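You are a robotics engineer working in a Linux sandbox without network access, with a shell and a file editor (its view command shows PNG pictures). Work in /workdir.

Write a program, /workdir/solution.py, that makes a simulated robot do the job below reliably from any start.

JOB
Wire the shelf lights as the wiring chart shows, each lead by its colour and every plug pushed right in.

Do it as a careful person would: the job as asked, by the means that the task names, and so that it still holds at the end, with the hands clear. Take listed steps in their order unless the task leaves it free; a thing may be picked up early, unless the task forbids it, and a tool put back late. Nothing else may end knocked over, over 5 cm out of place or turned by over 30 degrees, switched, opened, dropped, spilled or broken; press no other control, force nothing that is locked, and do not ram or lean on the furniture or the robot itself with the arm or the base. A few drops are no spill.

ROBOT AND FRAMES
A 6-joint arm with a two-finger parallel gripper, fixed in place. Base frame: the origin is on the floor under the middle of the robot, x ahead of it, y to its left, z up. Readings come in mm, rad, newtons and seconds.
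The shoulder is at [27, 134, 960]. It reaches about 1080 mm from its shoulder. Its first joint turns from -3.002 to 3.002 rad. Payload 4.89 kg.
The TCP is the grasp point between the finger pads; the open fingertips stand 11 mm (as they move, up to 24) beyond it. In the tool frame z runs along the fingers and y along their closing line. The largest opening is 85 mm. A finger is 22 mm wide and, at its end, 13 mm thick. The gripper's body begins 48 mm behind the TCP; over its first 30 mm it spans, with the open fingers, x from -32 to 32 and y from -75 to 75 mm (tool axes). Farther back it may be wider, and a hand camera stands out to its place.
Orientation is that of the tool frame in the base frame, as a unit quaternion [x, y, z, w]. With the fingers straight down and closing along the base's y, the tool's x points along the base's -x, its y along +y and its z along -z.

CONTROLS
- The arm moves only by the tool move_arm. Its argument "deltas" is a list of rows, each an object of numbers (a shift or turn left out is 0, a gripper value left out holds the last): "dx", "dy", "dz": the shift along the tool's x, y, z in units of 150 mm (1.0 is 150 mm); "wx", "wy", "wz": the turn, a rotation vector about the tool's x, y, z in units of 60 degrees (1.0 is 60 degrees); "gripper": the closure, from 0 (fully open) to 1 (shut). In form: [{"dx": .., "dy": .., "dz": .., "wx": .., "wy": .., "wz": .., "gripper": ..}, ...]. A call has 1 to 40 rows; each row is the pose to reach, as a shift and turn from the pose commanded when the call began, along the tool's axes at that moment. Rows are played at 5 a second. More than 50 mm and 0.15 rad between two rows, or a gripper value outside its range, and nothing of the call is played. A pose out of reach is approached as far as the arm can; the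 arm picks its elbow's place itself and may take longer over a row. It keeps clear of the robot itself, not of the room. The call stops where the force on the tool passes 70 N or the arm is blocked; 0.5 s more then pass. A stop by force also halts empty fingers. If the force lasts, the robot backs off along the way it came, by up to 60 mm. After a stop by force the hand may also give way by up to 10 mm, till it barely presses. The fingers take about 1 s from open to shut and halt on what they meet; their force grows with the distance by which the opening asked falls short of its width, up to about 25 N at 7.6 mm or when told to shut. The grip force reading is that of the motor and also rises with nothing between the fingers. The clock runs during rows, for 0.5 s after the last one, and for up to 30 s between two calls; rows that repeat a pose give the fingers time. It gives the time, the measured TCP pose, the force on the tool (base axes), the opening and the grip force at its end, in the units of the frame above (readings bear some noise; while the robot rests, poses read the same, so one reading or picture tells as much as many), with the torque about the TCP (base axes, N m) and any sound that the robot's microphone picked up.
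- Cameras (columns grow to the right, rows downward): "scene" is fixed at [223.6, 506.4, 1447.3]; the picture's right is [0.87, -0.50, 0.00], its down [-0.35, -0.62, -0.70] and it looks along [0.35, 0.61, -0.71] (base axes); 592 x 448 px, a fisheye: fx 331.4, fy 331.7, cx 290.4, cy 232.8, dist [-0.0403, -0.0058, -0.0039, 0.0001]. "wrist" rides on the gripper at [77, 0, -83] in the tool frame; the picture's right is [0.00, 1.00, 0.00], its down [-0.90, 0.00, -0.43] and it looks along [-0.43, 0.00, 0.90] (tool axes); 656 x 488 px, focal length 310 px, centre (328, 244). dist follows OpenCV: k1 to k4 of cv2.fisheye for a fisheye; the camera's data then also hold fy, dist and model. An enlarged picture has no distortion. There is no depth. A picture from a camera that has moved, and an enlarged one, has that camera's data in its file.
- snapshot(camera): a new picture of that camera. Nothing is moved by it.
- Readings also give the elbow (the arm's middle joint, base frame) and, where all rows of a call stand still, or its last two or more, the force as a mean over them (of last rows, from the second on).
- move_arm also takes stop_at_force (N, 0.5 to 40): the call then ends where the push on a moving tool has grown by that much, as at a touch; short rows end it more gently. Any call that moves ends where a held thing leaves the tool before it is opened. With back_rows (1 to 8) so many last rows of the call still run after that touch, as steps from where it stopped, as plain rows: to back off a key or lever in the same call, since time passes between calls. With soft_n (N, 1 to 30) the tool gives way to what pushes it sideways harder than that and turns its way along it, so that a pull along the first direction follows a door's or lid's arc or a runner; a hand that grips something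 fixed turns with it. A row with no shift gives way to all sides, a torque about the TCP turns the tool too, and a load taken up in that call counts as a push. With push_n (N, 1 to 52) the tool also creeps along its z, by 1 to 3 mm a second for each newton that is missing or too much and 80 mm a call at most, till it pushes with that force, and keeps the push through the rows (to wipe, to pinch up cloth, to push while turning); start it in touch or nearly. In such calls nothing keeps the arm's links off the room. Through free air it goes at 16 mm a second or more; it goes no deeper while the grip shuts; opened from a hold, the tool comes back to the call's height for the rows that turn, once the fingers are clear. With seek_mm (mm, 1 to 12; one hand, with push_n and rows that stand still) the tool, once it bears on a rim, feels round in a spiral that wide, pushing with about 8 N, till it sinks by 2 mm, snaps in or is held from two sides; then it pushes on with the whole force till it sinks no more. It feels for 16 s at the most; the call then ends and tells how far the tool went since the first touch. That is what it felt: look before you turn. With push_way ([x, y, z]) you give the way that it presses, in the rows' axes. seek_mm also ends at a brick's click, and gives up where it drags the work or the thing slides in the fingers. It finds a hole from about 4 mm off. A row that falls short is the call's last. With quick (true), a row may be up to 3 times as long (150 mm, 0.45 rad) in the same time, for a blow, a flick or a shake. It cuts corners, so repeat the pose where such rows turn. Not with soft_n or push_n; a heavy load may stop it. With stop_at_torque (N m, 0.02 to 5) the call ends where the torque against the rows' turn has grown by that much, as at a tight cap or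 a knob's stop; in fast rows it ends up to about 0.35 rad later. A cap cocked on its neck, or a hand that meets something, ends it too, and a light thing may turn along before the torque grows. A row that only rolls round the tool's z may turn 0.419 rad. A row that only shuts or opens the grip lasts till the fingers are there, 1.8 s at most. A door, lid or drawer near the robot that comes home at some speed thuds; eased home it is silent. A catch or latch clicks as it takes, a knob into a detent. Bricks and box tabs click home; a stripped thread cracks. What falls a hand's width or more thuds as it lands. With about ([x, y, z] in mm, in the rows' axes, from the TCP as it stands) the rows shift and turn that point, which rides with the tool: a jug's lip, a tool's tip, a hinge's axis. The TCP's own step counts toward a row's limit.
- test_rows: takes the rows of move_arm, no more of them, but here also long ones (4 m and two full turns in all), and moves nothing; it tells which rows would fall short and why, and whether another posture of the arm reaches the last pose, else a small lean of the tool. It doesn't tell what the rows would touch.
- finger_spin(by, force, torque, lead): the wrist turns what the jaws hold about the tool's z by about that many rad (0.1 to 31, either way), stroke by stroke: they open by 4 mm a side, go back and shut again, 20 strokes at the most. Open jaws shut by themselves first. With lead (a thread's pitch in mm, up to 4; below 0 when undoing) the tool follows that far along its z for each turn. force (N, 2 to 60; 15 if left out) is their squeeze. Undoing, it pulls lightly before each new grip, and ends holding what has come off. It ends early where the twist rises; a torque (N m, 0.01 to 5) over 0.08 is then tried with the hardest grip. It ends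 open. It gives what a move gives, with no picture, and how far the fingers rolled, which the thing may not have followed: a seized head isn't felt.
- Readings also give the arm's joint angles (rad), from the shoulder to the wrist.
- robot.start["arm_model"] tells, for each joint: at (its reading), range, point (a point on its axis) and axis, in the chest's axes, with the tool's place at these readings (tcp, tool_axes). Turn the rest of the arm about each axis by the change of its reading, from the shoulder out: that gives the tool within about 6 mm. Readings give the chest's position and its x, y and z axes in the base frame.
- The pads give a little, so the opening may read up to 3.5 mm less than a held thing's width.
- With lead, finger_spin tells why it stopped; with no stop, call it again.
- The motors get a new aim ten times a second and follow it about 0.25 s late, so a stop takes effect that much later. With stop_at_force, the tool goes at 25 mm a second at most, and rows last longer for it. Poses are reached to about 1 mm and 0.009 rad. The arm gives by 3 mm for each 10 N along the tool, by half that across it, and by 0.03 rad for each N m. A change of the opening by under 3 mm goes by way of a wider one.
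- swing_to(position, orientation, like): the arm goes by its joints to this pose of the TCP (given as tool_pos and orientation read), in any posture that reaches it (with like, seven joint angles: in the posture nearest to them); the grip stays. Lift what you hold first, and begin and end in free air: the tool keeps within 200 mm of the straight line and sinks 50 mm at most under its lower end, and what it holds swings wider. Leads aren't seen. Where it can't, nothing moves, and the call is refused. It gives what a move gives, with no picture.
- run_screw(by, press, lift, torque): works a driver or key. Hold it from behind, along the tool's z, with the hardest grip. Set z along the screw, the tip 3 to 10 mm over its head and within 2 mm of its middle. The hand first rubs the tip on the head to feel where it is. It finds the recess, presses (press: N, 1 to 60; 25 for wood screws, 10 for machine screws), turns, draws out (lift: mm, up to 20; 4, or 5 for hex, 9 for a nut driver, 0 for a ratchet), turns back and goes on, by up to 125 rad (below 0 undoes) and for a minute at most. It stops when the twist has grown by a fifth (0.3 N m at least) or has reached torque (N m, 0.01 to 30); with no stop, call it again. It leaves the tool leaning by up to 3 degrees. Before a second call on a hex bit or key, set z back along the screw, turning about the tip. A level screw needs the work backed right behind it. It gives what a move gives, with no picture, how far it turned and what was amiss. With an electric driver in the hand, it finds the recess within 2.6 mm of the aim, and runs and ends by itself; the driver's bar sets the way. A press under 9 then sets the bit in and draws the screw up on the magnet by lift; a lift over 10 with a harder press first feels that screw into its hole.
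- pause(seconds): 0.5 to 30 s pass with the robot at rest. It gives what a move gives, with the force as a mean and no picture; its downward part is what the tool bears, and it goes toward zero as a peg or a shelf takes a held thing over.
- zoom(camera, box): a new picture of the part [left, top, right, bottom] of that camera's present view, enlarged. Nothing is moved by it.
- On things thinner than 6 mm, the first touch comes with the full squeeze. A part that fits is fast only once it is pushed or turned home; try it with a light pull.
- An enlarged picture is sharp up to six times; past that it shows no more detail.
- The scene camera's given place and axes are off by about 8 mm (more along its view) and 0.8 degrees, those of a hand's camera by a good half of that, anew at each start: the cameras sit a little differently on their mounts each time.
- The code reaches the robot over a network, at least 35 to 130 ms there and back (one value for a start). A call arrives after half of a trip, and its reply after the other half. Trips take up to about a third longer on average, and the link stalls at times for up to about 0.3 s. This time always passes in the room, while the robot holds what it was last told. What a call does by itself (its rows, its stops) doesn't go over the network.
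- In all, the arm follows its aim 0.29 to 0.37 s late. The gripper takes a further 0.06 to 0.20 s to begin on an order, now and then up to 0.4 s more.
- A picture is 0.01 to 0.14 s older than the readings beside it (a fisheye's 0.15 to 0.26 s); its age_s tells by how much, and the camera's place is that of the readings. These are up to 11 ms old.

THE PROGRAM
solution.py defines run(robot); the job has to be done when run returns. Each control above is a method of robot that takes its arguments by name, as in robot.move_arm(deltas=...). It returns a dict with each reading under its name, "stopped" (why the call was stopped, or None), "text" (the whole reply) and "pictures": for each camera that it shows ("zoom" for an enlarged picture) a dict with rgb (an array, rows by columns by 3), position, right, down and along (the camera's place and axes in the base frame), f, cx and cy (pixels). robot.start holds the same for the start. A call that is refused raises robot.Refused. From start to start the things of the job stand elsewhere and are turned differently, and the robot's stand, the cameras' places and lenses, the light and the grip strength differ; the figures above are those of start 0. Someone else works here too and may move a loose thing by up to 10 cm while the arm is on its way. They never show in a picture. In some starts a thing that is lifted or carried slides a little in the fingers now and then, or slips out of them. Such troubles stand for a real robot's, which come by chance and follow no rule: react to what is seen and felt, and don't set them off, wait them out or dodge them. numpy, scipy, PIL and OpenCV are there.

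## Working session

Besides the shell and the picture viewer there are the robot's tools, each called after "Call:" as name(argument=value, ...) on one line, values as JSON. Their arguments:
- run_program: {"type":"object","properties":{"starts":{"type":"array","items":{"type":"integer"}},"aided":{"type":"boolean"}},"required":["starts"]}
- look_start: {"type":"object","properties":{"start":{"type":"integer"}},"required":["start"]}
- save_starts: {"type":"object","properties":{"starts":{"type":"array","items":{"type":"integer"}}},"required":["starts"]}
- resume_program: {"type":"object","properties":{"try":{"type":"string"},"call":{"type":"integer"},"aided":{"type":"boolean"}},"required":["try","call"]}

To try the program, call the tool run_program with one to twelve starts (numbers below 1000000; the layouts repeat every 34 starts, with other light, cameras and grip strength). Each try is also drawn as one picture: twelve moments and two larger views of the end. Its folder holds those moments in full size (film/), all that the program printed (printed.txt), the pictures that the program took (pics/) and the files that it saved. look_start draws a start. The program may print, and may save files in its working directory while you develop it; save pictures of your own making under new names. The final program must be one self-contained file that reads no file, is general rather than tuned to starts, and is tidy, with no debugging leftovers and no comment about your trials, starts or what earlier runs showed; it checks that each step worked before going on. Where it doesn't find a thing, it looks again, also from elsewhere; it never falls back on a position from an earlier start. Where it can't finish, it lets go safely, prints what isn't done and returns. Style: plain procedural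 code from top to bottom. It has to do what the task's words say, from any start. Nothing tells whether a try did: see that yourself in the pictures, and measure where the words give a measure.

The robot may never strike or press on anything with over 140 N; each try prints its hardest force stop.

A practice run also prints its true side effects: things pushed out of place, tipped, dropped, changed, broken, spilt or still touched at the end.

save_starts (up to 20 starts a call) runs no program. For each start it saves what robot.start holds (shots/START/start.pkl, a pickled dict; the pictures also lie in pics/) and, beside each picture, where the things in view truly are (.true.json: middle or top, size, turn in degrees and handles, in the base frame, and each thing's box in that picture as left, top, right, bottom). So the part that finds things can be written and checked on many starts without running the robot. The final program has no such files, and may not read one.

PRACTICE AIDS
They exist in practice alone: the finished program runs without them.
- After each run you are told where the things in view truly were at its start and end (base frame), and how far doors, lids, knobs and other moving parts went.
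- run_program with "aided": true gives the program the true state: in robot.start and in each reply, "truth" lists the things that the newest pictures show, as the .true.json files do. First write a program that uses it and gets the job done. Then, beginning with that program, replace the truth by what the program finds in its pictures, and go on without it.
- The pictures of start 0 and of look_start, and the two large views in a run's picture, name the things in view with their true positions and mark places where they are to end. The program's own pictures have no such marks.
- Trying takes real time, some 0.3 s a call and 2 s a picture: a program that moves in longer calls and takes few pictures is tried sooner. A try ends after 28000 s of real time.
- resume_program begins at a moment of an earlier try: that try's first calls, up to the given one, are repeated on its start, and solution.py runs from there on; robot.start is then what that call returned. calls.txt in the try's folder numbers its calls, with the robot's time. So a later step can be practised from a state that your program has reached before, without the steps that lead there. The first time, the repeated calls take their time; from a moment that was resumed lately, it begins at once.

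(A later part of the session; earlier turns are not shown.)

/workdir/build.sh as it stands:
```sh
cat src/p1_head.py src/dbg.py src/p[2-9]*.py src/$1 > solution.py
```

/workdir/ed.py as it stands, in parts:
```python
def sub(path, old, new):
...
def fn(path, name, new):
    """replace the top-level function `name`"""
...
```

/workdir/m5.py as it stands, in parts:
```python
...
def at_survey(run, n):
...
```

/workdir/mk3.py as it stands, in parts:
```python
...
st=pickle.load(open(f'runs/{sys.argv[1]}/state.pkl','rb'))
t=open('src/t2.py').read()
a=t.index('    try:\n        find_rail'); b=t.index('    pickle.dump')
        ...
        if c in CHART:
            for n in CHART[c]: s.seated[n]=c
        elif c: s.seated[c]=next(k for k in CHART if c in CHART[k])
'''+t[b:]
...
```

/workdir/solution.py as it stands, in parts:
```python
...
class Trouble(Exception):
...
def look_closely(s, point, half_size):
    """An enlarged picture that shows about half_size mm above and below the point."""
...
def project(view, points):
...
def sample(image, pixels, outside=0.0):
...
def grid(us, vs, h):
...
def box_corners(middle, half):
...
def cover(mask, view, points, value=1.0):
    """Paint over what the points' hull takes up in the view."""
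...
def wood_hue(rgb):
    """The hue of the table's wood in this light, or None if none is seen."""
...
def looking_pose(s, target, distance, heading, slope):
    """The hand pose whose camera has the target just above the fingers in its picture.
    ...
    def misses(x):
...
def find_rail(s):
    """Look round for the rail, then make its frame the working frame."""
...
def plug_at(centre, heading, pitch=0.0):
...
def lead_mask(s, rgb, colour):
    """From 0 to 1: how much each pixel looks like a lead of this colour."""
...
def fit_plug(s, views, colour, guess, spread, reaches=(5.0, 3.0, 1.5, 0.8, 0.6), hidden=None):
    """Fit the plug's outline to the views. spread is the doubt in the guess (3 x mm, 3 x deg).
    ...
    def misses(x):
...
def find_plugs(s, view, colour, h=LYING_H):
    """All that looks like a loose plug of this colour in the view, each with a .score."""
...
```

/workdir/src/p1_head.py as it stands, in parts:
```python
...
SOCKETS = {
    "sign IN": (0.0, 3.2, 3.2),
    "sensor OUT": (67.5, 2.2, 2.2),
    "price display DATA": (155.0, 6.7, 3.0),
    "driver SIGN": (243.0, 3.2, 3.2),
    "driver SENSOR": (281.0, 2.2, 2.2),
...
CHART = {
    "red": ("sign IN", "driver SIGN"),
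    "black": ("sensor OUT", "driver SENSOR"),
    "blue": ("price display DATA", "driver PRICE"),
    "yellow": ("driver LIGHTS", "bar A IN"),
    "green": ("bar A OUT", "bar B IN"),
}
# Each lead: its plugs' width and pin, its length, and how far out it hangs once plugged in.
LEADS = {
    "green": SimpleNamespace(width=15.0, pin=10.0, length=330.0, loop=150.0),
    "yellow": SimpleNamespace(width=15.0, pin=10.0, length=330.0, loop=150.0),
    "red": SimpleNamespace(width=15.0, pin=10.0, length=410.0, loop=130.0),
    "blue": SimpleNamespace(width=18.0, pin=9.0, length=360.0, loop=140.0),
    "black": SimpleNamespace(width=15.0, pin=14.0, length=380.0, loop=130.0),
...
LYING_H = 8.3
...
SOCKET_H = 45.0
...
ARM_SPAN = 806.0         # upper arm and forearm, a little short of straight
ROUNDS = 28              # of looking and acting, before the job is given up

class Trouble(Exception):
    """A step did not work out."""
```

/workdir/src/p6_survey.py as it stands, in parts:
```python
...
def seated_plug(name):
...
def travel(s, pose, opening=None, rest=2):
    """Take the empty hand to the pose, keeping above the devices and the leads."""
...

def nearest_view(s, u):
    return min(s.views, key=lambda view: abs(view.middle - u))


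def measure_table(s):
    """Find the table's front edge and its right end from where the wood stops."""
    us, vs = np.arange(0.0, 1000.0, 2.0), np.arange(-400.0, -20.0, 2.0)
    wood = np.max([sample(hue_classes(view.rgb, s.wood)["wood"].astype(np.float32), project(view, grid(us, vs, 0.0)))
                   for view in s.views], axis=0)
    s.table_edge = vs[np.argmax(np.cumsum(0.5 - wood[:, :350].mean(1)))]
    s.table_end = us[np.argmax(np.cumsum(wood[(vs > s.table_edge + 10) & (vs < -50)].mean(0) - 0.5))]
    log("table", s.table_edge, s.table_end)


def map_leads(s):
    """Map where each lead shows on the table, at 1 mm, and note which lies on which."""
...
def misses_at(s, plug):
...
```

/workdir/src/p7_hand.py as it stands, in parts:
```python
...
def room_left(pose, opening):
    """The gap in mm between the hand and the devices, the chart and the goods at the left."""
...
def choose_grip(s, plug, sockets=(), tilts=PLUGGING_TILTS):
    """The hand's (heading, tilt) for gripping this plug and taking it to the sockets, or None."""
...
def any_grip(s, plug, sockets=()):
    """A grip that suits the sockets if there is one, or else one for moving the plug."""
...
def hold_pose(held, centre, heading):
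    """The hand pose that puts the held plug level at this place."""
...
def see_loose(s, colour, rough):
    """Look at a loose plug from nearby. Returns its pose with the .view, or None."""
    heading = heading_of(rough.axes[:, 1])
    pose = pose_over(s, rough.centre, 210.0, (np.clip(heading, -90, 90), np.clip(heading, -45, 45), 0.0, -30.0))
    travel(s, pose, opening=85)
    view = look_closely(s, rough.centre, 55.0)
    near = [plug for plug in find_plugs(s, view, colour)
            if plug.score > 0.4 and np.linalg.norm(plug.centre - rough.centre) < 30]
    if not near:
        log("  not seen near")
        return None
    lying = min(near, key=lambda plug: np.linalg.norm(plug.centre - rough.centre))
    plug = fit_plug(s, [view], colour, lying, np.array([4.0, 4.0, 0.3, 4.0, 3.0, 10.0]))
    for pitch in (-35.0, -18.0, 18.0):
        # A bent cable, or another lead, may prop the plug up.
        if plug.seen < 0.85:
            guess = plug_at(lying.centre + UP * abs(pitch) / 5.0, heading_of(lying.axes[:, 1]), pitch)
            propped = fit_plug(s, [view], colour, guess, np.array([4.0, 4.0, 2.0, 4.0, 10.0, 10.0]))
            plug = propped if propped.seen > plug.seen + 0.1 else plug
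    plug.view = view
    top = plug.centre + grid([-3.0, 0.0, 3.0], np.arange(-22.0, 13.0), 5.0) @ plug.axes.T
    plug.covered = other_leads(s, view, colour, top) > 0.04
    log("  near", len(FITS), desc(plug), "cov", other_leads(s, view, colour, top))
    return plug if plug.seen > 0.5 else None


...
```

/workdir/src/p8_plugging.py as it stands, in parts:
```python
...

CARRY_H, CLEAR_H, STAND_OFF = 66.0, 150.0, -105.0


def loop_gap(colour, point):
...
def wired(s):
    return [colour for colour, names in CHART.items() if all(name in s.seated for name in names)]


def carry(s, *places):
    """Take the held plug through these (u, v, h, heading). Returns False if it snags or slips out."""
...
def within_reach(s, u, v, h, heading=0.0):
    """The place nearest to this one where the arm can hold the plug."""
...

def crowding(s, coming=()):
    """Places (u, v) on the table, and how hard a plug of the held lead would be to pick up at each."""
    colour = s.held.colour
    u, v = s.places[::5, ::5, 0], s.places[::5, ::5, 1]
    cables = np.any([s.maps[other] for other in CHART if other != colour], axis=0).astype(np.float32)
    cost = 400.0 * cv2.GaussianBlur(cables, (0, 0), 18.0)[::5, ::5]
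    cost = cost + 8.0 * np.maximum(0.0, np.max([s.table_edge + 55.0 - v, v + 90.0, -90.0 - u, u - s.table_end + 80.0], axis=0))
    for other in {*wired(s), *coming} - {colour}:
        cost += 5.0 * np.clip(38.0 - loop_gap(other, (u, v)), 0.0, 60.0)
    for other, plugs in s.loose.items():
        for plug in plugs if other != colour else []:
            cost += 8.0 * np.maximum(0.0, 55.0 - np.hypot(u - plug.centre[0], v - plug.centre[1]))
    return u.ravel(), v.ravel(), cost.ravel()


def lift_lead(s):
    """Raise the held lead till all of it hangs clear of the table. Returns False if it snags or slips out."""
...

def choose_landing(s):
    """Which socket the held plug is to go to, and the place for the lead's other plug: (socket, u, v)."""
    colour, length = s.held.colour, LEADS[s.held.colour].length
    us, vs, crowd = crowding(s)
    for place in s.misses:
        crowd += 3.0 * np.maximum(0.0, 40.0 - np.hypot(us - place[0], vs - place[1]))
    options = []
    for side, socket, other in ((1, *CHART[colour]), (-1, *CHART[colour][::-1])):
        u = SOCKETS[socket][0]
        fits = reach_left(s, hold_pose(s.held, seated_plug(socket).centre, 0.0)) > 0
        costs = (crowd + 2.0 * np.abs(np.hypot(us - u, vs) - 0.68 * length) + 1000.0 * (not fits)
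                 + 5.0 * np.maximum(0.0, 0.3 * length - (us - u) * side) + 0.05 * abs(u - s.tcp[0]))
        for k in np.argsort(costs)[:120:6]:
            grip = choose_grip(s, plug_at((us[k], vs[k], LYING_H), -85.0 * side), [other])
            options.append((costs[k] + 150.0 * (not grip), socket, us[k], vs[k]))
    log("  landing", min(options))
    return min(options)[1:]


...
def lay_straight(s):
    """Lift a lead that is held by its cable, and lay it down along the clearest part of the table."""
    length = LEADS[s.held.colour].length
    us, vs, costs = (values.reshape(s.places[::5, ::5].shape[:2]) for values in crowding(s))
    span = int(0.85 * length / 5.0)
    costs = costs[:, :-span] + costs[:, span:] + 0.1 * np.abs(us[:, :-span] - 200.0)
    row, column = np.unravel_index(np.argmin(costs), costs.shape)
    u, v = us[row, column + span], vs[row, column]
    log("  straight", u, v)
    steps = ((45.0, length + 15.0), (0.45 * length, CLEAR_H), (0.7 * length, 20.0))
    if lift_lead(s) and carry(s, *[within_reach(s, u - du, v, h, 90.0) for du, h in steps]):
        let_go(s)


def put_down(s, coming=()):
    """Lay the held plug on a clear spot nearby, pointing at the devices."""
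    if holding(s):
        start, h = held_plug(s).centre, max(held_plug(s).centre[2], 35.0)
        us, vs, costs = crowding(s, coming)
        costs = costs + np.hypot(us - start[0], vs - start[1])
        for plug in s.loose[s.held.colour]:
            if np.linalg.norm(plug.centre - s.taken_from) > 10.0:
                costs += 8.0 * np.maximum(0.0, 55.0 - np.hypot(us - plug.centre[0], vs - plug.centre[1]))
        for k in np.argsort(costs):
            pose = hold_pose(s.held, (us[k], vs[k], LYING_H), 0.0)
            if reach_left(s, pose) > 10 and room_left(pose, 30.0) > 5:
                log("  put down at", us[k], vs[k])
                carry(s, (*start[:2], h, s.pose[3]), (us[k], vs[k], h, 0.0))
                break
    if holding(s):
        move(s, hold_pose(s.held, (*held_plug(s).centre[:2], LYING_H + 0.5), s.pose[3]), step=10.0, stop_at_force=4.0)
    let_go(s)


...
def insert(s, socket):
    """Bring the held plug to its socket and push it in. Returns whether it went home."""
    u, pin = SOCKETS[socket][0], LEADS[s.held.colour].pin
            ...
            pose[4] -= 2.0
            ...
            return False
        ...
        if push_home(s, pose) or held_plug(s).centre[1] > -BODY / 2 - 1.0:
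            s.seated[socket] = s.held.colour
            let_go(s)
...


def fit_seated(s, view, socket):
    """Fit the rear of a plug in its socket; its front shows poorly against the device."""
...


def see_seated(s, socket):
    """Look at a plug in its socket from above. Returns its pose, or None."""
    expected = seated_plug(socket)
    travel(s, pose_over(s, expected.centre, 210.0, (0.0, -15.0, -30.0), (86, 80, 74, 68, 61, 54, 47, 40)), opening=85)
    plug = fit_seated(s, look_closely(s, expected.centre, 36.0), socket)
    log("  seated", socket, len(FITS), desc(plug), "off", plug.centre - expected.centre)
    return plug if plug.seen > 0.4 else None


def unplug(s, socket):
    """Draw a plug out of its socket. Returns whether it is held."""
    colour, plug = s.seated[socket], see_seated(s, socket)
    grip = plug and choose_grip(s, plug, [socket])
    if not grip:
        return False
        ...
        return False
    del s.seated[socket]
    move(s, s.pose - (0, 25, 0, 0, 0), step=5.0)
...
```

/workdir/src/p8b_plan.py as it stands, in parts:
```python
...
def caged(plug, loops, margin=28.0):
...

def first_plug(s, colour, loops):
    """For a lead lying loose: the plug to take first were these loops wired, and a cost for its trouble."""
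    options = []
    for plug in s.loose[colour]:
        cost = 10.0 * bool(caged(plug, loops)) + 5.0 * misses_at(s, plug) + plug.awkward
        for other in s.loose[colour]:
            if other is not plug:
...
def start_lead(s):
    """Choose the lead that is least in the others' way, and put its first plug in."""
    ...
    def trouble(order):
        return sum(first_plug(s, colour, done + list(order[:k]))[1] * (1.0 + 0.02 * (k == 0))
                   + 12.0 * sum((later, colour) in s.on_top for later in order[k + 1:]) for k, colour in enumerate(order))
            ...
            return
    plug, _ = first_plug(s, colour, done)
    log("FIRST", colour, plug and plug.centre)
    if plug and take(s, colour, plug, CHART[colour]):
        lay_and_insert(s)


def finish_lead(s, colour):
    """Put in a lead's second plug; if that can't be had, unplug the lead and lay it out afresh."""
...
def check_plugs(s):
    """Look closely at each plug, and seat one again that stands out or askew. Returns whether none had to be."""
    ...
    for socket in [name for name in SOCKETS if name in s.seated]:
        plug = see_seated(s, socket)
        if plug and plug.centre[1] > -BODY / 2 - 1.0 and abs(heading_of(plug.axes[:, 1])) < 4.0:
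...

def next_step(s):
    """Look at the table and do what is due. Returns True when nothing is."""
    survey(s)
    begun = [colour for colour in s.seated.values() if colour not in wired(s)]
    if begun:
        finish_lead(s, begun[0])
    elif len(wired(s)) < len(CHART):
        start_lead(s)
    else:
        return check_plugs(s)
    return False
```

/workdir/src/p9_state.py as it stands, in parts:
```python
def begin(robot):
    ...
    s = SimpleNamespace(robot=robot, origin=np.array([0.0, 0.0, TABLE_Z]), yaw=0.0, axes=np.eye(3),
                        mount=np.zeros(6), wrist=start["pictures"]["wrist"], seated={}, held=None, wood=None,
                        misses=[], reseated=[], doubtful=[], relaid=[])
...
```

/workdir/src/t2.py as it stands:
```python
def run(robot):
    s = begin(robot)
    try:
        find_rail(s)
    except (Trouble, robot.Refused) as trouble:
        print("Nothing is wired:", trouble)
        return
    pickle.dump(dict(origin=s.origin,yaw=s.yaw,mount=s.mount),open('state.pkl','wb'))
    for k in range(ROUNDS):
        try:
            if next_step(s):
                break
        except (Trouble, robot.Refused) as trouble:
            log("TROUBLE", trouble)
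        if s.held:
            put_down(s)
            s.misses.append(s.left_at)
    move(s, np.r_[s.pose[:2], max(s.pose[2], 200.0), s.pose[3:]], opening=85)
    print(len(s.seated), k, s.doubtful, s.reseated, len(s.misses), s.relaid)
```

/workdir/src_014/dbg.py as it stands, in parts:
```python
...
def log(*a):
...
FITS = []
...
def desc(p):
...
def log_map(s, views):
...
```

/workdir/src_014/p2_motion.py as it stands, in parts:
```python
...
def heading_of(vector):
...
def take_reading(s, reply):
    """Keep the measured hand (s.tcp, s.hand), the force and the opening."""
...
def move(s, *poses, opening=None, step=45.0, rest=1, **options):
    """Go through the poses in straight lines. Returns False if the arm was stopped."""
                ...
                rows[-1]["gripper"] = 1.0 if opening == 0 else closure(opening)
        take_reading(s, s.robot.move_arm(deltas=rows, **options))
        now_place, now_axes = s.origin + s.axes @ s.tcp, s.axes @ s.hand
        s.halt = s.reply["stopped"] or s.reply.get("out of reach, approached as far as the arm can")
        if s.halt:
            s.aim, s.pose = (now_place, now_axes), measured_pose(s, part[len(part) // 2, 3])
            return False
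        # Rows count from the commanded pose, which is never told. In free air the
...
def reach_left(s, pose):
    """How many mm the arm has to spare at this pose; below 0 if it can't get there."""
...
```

```bash
cd /workdir && cp -r src src_017 && python - <<'EOF'
from ed import *
sub('p1_head.py', 'ROUNDS = 28 ', 'ROUNDS = 36 ')
sub('p1_head.py', '''# Each lead: its plugs' width''', '''COLOUR_OF = {socket: colour for colour, sockets in CHART.items() for socket in sockets}
# Each lead: its plugs' width''')
sub('p2_motion.py', '''        take_reading(s, s.robot.move_arm(deltas=rows, **options))
''', '''        try:
            take_reading(s, s.robot.move_arm(deltas=rows, **options))
        except s.robot.Refused as refusal:
            s.halt = str(refusal)
            return False
''')
# seated plugs move to the survey part
fn('p8_plugging.py', 'fit_seated', '')
fn('p8_plugging.py', 'see_seated', '')
fn('p6_survey.py', 'nearest_view', '''
def see_seated(s, socket):
    """Look at a plug in its socket from above. Returns its pose, or None if it isn't there."""
    expected = seated_plug(socket)
    travel(s, pose_over(s, expected.centre, 210.0, (0.0, -15.0, -30.0), steepest=86), opening=85)
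    view = look_closely(s, expected.centre, 36.0)
    # Only its rear is fitted; the front shows poorly against the device.
    hidden = np.zeros(view.rgb.shape[:2], np.float32)
    cover(hidden, view, box_corners((SOCKETS[socket][0], 8.0, SOCKET_H), (30.0, 20.0, 8.0)))
    plug = fit_plug(s, [view], COLOUR_OF[socket], expected, np.array([1.5, 4.0, 0.03, 0.2, 0.2, 6.0]),
                    (8.0, 5.0, 3.0, 1.5, 0.8, 0.6), hidden)
    log("  seated", socket, len(FITS), desc(plug), "off", plug.centre - expected.centre)
    return plug if plug.seen > 0.55 and abs(plug.centre[0] - expected.centre[0]) < 5.0 else None
''')
fn('p6_survey.py', 'pose_over', '''
def pose_over(s, target, distance, headings, steepest=75):
    """The steepest view of the target that the arm can take up."""
    for slope in range(steepest, 30, -7):
        for heading in headings:
            pose = looking_pose(s, np.array(target, float), distance, heading, slope)
            if reach_left(s, pose) > 0 and room_left(pose, 85.0) > 8:
                return pose
    raise Trouble("the place can't be looked at")
''')
fn('p6_survey.py', 'survey', '''
def note_seated(s):
    """Keep s.seated true to what is seen; a surprise is checked from nearby."""
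    for socket, colour in COLOUR_OF.items():
        view = min(s.views, key=lambda view: abs(view.middle - SOCKETS[socket][0]))
        points = seated_plug(socket).centre + grid([-3.0, 0.0, 3.0], [-12.0, -6.0, 0.0, 6.0], 5.0)
        share = sample(lead_mask(s, view.rgb, colour), project(view, points)).mean()
        if share < 0.5 if socket in s.seated else share > 0.8:
            log("SURPRISE", socket, share)
            s.seated.discard(socket)
            if see_seated(s, socket):
                s.seated.add(socket)


def note_loose(s):
    """List the plugs that lie on the table, by colour."""
    s.loose = {}
    for colour, sockets in CHART.items():
        wanted, found = len(set(sockets) - s.seated), []
        for view in s.views if wanted else []:
            for plug in find_plugs(s, view, colour):
                aside = abs(plug.centre[0] - view.middle)
                plug.rank = plug.score - aside / 1000.0 - 0.1 * misses_at(s, plug)
                if plug.score > 0.5 and aside < 230.0:
                    found.append(plug)
        plugs = []
        for plug in sorted(found, key=lambda plug: -plug.rank):
            if all(np.linalg.norm(plug.centre - other.centre) > 14 for other in plugs):
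                plugs.append(plug)
        s.loose[colour] = plugs[:wanted]
        log("  loose", colour, [(p.centre[:2].round().tolist(), round(heading_of(p.axes[:, 1])), round(float(p.score), 2)) for p in plugs])


def survey(s, stations):
    """Look over the table from these places along it, and note where all leads and plugs are."""
    s.views = []
    for u in stations if s.pose[0] < np.mean(stations) else stations[::-1]:
        travel(s, pose_over(s, (u, -95.0, 0.0), 390.0, (0.0, -15.0, -30.0)), opening=85)
        s.views.append(look_closely(s, np.array([u, -115.0, 0.0]), 185.0))
        s.views[-1].middle = u
    if s.wood is None:
        measure_table(s)
    note_seated(s)
    map_leads(s)
    log("  on top", s.on_top)
    note_loose(s)
    log_map(s, s.views)
''')
sub('p6_survey.py', '''    """Find the table's front edge and its right end from where the wood stops."""
''', '''    """Note the hue of the table, and find its front edge and right end from where the wood stops."""
    s.wood = wood_hue(np.vstack([view.rgb for view in s.views]))
    if s.wood is None:
        raise Trouble("the table doesn't show")
''')
sub('p7_hand.py', '''(np.clip(heading, -90, 90), np.clip(heading, -45, 45), 0.0, -30.0))''', '''(np.clip(heading, -90, 90), np.clip(heading, -45, 45), 0.0, -30.0, 30.0, 60.0))''')
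sub('p8_plugging.py', 'for colour, names in CHART.items() if all(name in s.seated for name in names)]', 'for colour, sockets in CHART.items() if s.seated.issuperset(sockets)]')
sub('p8_plugging.py', 's.seated[socket] = s.held.colour', 's.seated.add(socket)')
sub('p8_plugging.py', 'colour, plug = s.seated[socket], see_seated(s, socket)', 'colour, plug = COLOUR_OF[socket], see_seated(s, socket)')
sub('p8_plugging.py', 'del s.seated[socket]', 's.seated.discard(socket)')
sub('p8_plugging.py', '''def crowding(s, coming=()):
    """Places (u, v) on the table, and how hard a plug of the held lead would be to pick up at each."""
    colour = s.held.colour
''', '''def crowding(s, colour, coming=()):
    """Places (u, v) on the table, and how hard a plug of this lead would be to pick up at each."""
''')
sub('p8_plugging.py', 'for values in crowding(s))', 'for values in crowding(s, s.held.colour))')
sub('p8_plugging.py', 'crowding(s, coming)', 'crowding(s, s.held.colour, coming)')
fn('p8_plugging.py', 'choose_landing', '''
def landing(s, colour, side):
    """The best place on this side (1: right, -1: left) of a lead's first plug for its second: (cost, u, v)."""
    (first, second), length = CHART[colour][::side], LEADS[colour].length
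    us, vs, costs = crowding(s, colour)
    aside = (us - SOCKETS[first][0]) * side
    costs += 2.0 * np.abs(np.hypot(aside, vs) - 0.68 * length) + 5.0 * np.maximum(0.0, 0.3 * length - aside)
    for place in s.misses:
        costs += 3.0 * np.maximum(0.0, 40.0 - np.hypot(us - place[0], vs - place[1]))
    return min((costs[k] + 150.0 * (not choose_grip(s, plug_at((us[k], vs[k], LYING_H), -85.0 * side), [second])),
                us[k], vs[k]) for k in np.argsort(costs)[:120:8])
''')
fn('p8_plugging.py', 'lay_and_insert', '''
def lay_and_insert(s, bent_to=0):
    """Lift the held lead, lay its other plug down on a clear place, and put the held plug in.

    The cable stays untwisted if that place is on the side that it is bent to.
    """
    colour, length, options = s.held.colour, LEADS[s.held.colour].length, []
    for side, socket in zip((1, -1), CHART[colour]):
        cost, u, v = landing(s, colour, side)
        too_far = reach_left(s, hold_pose(s.held, seated_plug(socket).centre, 0.0)) < 0
        options.append((cost + 1000.0 * too_far + 80.0 * (side == -bent_to), socket, side, u, v))
    _, socket, side, u, v = min(options)
    log("  hoist", (u, v), socket, "bent", bent_to, side, [round(option[0]) for option in options])
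    # The stiff cable leaves the plug backwards, so its end hangs well behind the hand.
    steps = ((45.0, 65.0, length + 15.0), (-0.1 * length, 55.0, 0.85 * length), (-0.4 * length, 50.0, CLEAR_H))
    if lift_lead(s) and carry(s, *[within_reach(s, u + side * du, v + dv, h) for du, dv, h in steps]):
        insert(s, socket)
''')
fn('p8b_plan.py', 'first_plug', '''
def rate_plugs(s, colour):
    """Note for each loose plug of a lead which side its cable is bent to, and its trouble as the first one."""
    for plug in s.loose[colour]:
        plug.bent_to = 1 if sum((other.centre - plug.centre) @ plug.axes[:, 0] for other in s.loose[colour]) > 0 else -1
        plug.trouble = (0.0 if choose_grip(s, plug, CHART[colour]) else 2.0 if any_grip(s, plug) else 20.0)
        plug.trouble += 5.0 * misses_at(s, plug)
        plug.landing = min(landing(s, colour, plug.bent_to)[0], landing(s, colour, -plug.bent_to)[0] + 80.0) / 100.0


def first_plug(s, colour, loops, now=False):
    """For a lead lying loose: the plug to take first were these loops wired, and a cost for its trouble."""
    options = []
    for plug in s.loose[colour]:
        cost = plug.trouble + 10.0 * bool(caged(plug, loops)) + now * plug.landing
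        for other in s.loose[colour]:
            if other is not plug:
                cost += sum(1.0 + (LEADS[loop].length > 350) for loop in caged(other, loops))
        options.append((plug, cost))
    return min(options, key=lambda option: option[1], default=(None, 50.0))
''')
sub('p8b_plan.py', '''        for plug in s.loose[colour]:
            plug.awkward = 0.0 if choose_grip(s, plug, CHART[colour]) else 2.0 if any_grip(s, plug) else 20.0
''', '''        rate_plugs(s, colour)
''')
sub('p8b_plan.py', 'first_plug(s, colour, done + list(order[:k]))[1] * (1.0 + 0.02 * (k == 0))', 'first_plug(s, colour, done + list(order[:k]), k == 0)[1] * (1.02 if k == 0 else 1.0)')
sub('p8b_plan.py', '''    plug, _ = first_plug(s, colour, done)
''', '''    plug, _ = first_plug(s, colour, done, now=True)
''')
sub('p8b_plan.py', '''CHART[colour]):
        lay_and_insert(s)
''', '''CHART[colour]):
        lay_and_insert(s, plug.bent_to)
''')
fn('p8b_plan.py', 'next_step', '''
def next_step(s):
    """Look at the table and do what is due. Returns True when nothing is."""
    survey(s, (0.0, 310.0, 620.0))
    if not all(s.loose[colour] or colour in wired(s) for colour in CHART):
        survey(s, (-50.0, 155.0, 465.0, 660.0))
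    begun = [colour for socket, colour in COLOUR_OF.items() if socket in s.seated and colour not in wired(s)]
    if begun:
        finish_lead(s, begun[0])
    elif len(wired(s)) < len(CHART):
        start_lead(s)
    else:
        return check_plugs(s)
    return False
''')
sub('p9_state.py', 'seated={}', 'seated=set()')
open('src/t2.py','w').write('''def run(robot):
    s, checked = begin(robot), False
    try:
        find_rail(s)
    except (Trouble, robot.Refused) as trouble:
        print("No lead is wired:", trouble)
        return
    pickle.dump(dict(origin=s.origin,yaw=s.yaw,mount=s.mount),open('state.pkl','wb'))
    for _ in range(ROUNDS):
        try:
            checked = next_step(s)
        except (Trouble, robot.Refused) as trouble:
            log("TROUBLE", trouble)
            print("A step failed:", trouble)
        if s.held:
            put_down(s)
            s.misses.append(s.left_at)
        if checked:
            break
    move(s, np.r_[s.pose[:2], max(s.pose[2], 250.0), s.pose[3:]], opening=85)
    for socket, colour in COLOUR_OF.items():
        if socket not in s.seated:
            print(f"Not done: the {colour} lead is not in {socket}.")
        elif not checked or socket in s.doubtful:
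            print(f"Not sure: the {colour} plug may not be right in {socket}.")
    if checked and not s.doubtful:
        print("All five leads are wired as the chart shows, and every plug is right in.")
    log_end(_, s.reseated, len(s.misses), s.relaid)
''')
open('src/dbg.py','a').write('''def log_end(*a):
    print(*a)

''')
t=open('mk3.py').read()
t=t.replace("for n in CHART[c]: s.seated[n]=c","s.seated.update(CHART[c])").replace("s.seated[c]=next(k for k in CHART if c in CHART[k])","s.seated.add(c)")
open('mk3.py','w').write(t)
EOF
sh build.sh t2.py; grep -n "s.seated" solution.py | cut -c1-150; cat > m6.py <<'EOF'
from m5 import *
for r in (2,3,5,7,8,9,10,13,14,17,22,30):
    s=at_survey(f'014_start{r}',1); s.seated=set(); t=time.time()
    import io,contextlib
    with contextlib.redirect_stdout(io.StringIO()):
        map_leads(s); note_loose(s)
    for c in CHART: rate_plugs(s,c)
    print(r,{c:[(p.bent_to,p.trouble,round(float(p.landing),1)) for p in s.loose[c]] for c in CHART},round(time.time()-t,1))
EOF
python m6.py
```

```text
611:    for name in s.seated:
716:    """Keep s.seated true to what is seen; a surprise is checked from nearby."""
721:        if share < 0.5 if socket in s.seated else share > 0.8:
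723:            s.seated.discard(socket)
725:                s.seated.add(socket)
732:        wanted, found = len(set(sockets) - s.seated), []
959:    return [colour for colour, sockets in CHART.items() if s.seated.issuperset(sockets)]
1105:            s.seated.add(socket)
1122:    s.seated.discard(socket)
1219:    first, socket = sorted(CHART[colour], key=lambda name: name not in s.seated)
1237:    for socket in [name for name in SOCKETS if name in s.seated]:
1256:    begun = [colour for socket, colour in COLOUR_OF.items() if socket in s.seated and colour not in wired(s)]
1299:        if socket not in s.seated:
2 {'red': [(1, 0.0, 0.0), (-1, 0.0, 0.0)], 'black': [(-1, 0.0, 0.3), (1, 0.0, 0.1)], 'blue': [(-1, 0.0, 0.0), (1, 0.0, 0.0)], 'yellow': [(1, 0.0, 0.0), (-1, 0.0, 0.0)], 'green': [(1, 0.0, 0.0), (-1, 0.0, 0.0)]} 8.0
3 {'red': [(-1, 0.0, 0.0), (1, 0.0, 0.0)], 'black': [(-1, 0.0, 0.0), (1, 0.0, 0.0)], 'blue': [(-1, 0.0, 0.1), (1, 20.0, 0.0)], 'yellow': [(1, 0.0, 0.0), (-1, 0.0, 0.0)], 'green': [(1, 0.0, 0.0), (-1, 0.0, 0.0)]} 7.8
5 {'red': [(-1, 0.0, 0.0), (1, 0.0, 0.0)], 'black': [(1, 0.0, 0.4), (-1, 0.0, 0.0)], 'blue': [(-1, 0.0, 0.0), (1, 2.0, 0.7)], 'yellow': [(-1, 0.0, 0.0), (1, 0.0, 0.0)], 'green': [(1, 0.0, 0.0), (-1, 0.0, 0.0)]} 7.2
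7 {'red': [(-1, 0.0, 0.0), (1, 0.0, 0.0)], 'black': [(-1, 0.0, 0.1), (1, 0.0, 0.0)], 'blue': [(-1, 0.0, 0.1), (1, 20.0, 0.1)], 'yellow': [(1, 0.0, 0.0), (-1, 0.0, 0.0)], 'green': [(1, 0.0, 0.0), (-1, 0.0, 0.0)]} 7.4
8 {'red': [(1, 0.0, 0.0), (-1, 0.0, 0.0)], 'black': [(-1, 0.0, 0.1), (1, 0.0, 0.0)], 'blue': [(-1, 0.0, 0.2), (1, 2.0, 0.1)], 'yellow': [(1, 0.0, 0.0), (-1, 0.0, 0.0)], 'green': [(1, 0.0, 0.0), (-1, 0.0, 0.0)]} 7.7
9 {'red': [(-1, 0.0, 0.0), (1, 0.0, 0.0)], 'black': [(-1, 0.0, 0.2), (1, 0.0, 0.0)], 'blue': [(-1, 0.0, 0.2), (1, 20.0, 0.1)], 'yellow': [(1, 0.0, 0.2), (-1, 0.0, 0.0)], 'green': [(1, 0.0, 0.0), (-1, 0.0, 0.1)]} 7.5
10 {'red': [(-1, 0.0, 0.0), (1, 0.0, 0.0)], 'black': [(1, 0.0, 0.1), (-1, 0.0, 0.0)], 'blue': [(-1, 0.0, 0.0), (1, 0.0, 0.2)], 'yellow': [(-1, 0.0, 0.0), (1, 0.0, 0.2)], 'green': [(-1, 0.0, 0.0), (1, 0.0, 0.0)]} 6.6
13 {'red': [(-1, 0.0, 0.0), (1, 0.0, 0.0)], 'black': [(1, 0.0, 0.4), (-1, 0.0, 0.0)], 'blue': [(-1, 0.0, 0.0), (1, 0.0, 0.4)], 'yellow': [(-1, 0.0, 0.1), (1, 0.0, 0.0)], 'green': [(1, 0.0, 0.0), (-1, 0.0, 0.0)]} 7.0
14 {'red': [(-1, 0.0, 0.1), (1, 0.0, 0.0)], 'black': [(1, 0.0, 0.0), (-1, 0.0, 0.2)], 'blue': [(-1, 0.0, 0.1), (1, 0.0, 0.6)], 'yellow': [(1, 0.0, 0.0), (-1, 0.0, 0.0)], 'green': [(1, 0.0, 0.0), (-1, 0.0, 0.0)]} 7.2
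17 {'red': [(-1, 0.0, 0.2), (1, 0.0, 0.0)], 'black': [(1, 0.0, 0.0), (-1, 20.0, 0.1)], 'blue': [(-1, 0.0, 0.4), (1, 0.0, 0.3)], 'yellow': [(1, 0.0, 0.2), (-1, 0.0, 0.0)], 'green': [(1, 0.0, 0.0), (-1, 0.0, 0.0)]} 7.1
22 {'red': [(1, 0.0, 0.0), (-1, 0.0, 0.0)], 'black': [(1, 0.0, 0.0), (-1, 0.0, 0.2)], 'blue': [(-1, 0.0, 0.1), (1, 2.0, 0.0)], 'yellow': [(1, 0.0, 0.2), (-1, 0.0, 0.0)], 'green': [(1, 0.0, 0.1), (-1, 0.0, 0.0)]} 5.6
30 {'red': [(-1, 0.0, 0.3), (1, 0.0, 0.0)], 'black': [(1, 0.0, 0.0), (-1, 20.0, 0.2)], 'blue': [(-1, 0.0, 0.1), (1, 0.0, 0.0)], 'yellow': [(1, 0.0, 0.3), (-1, 0.0, 0.0)], 'green': [(1, 0.0, 0.0), (-1, 0.0, 0.0)]} 5.4
```

```bash
cd /workdir && python - <<'EOF'
from ed import *
fn('p8b_plan.py', 'rate_plugs', '''
def rate_plugs(s, colour):
    """Note for each loose plug of a lead which side its cable is bent to, and its trouble as the first one."""
    costs = {side: landing(s, colour, side)[0] for side in (1, -1)}
    for plug in s.loose[colour]:
        plug.bent_to = 1 if sum((other.centre - plug.centre) @ plug.axes[:, 0] for other in s.loose[colour]) > 0 else -1
        plug.landing = min(costs[plug.bent_to], costs[-plug.bent_to] + TWIST_COST) / 100.0
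        plug.trouble = 5.0 * misses_at(s, plug)
        if not choose_grip(s, plug, CHART[colour]):
            plug.trouble += 2.0 if any_grip(s, plug) else 20.0
''')
sub('p8_plugging.py', '80.0 * (side == -bent_to)', 'TWIST_COST * (side == -bent_to)')
sub('p8_plugging.py', 'STAND_OFF = 66.0, 150.0, -105.0\n', 'STAND_OFF = 66.0, 150.0, -105.0\nTWIST_COST = 80.0\n')
EOF
sh build.sh t2.py; python m6.py | head -2
```

```text
2 {'red': [(1, 0.0, 0.0), (-1, 0.0, 0.0)], 'black': [(-1, 0.0, 0.3), (1, 0.0, 0.1)], 'blue': [(-1, 0.0, 0.0), (1, 0.0, 0.0)], 'yellow': [(1, 0.0, 0.0), (-1, 0.0, 0.0)], 'green': [(1, 0.0, 0.0), (-1, 0.0, 0.0)]} 4.5
3 {'red': [(-1, 0.0, 0.0), (1, 0.0, 0.0)], 'black': [(-1, 0.0, 0.0), (1, 0.0, 0.0)], 'blue': [(-1, 0.0, 0.1), (1, 20.0, 0.0)], 'yellow': [(1, 0.0, 0.0), (-1, 0.0, 0.0)], 'green': [(1, 0.0, 0.0), (-1, 0.0, 0.0)]} 4.7
```

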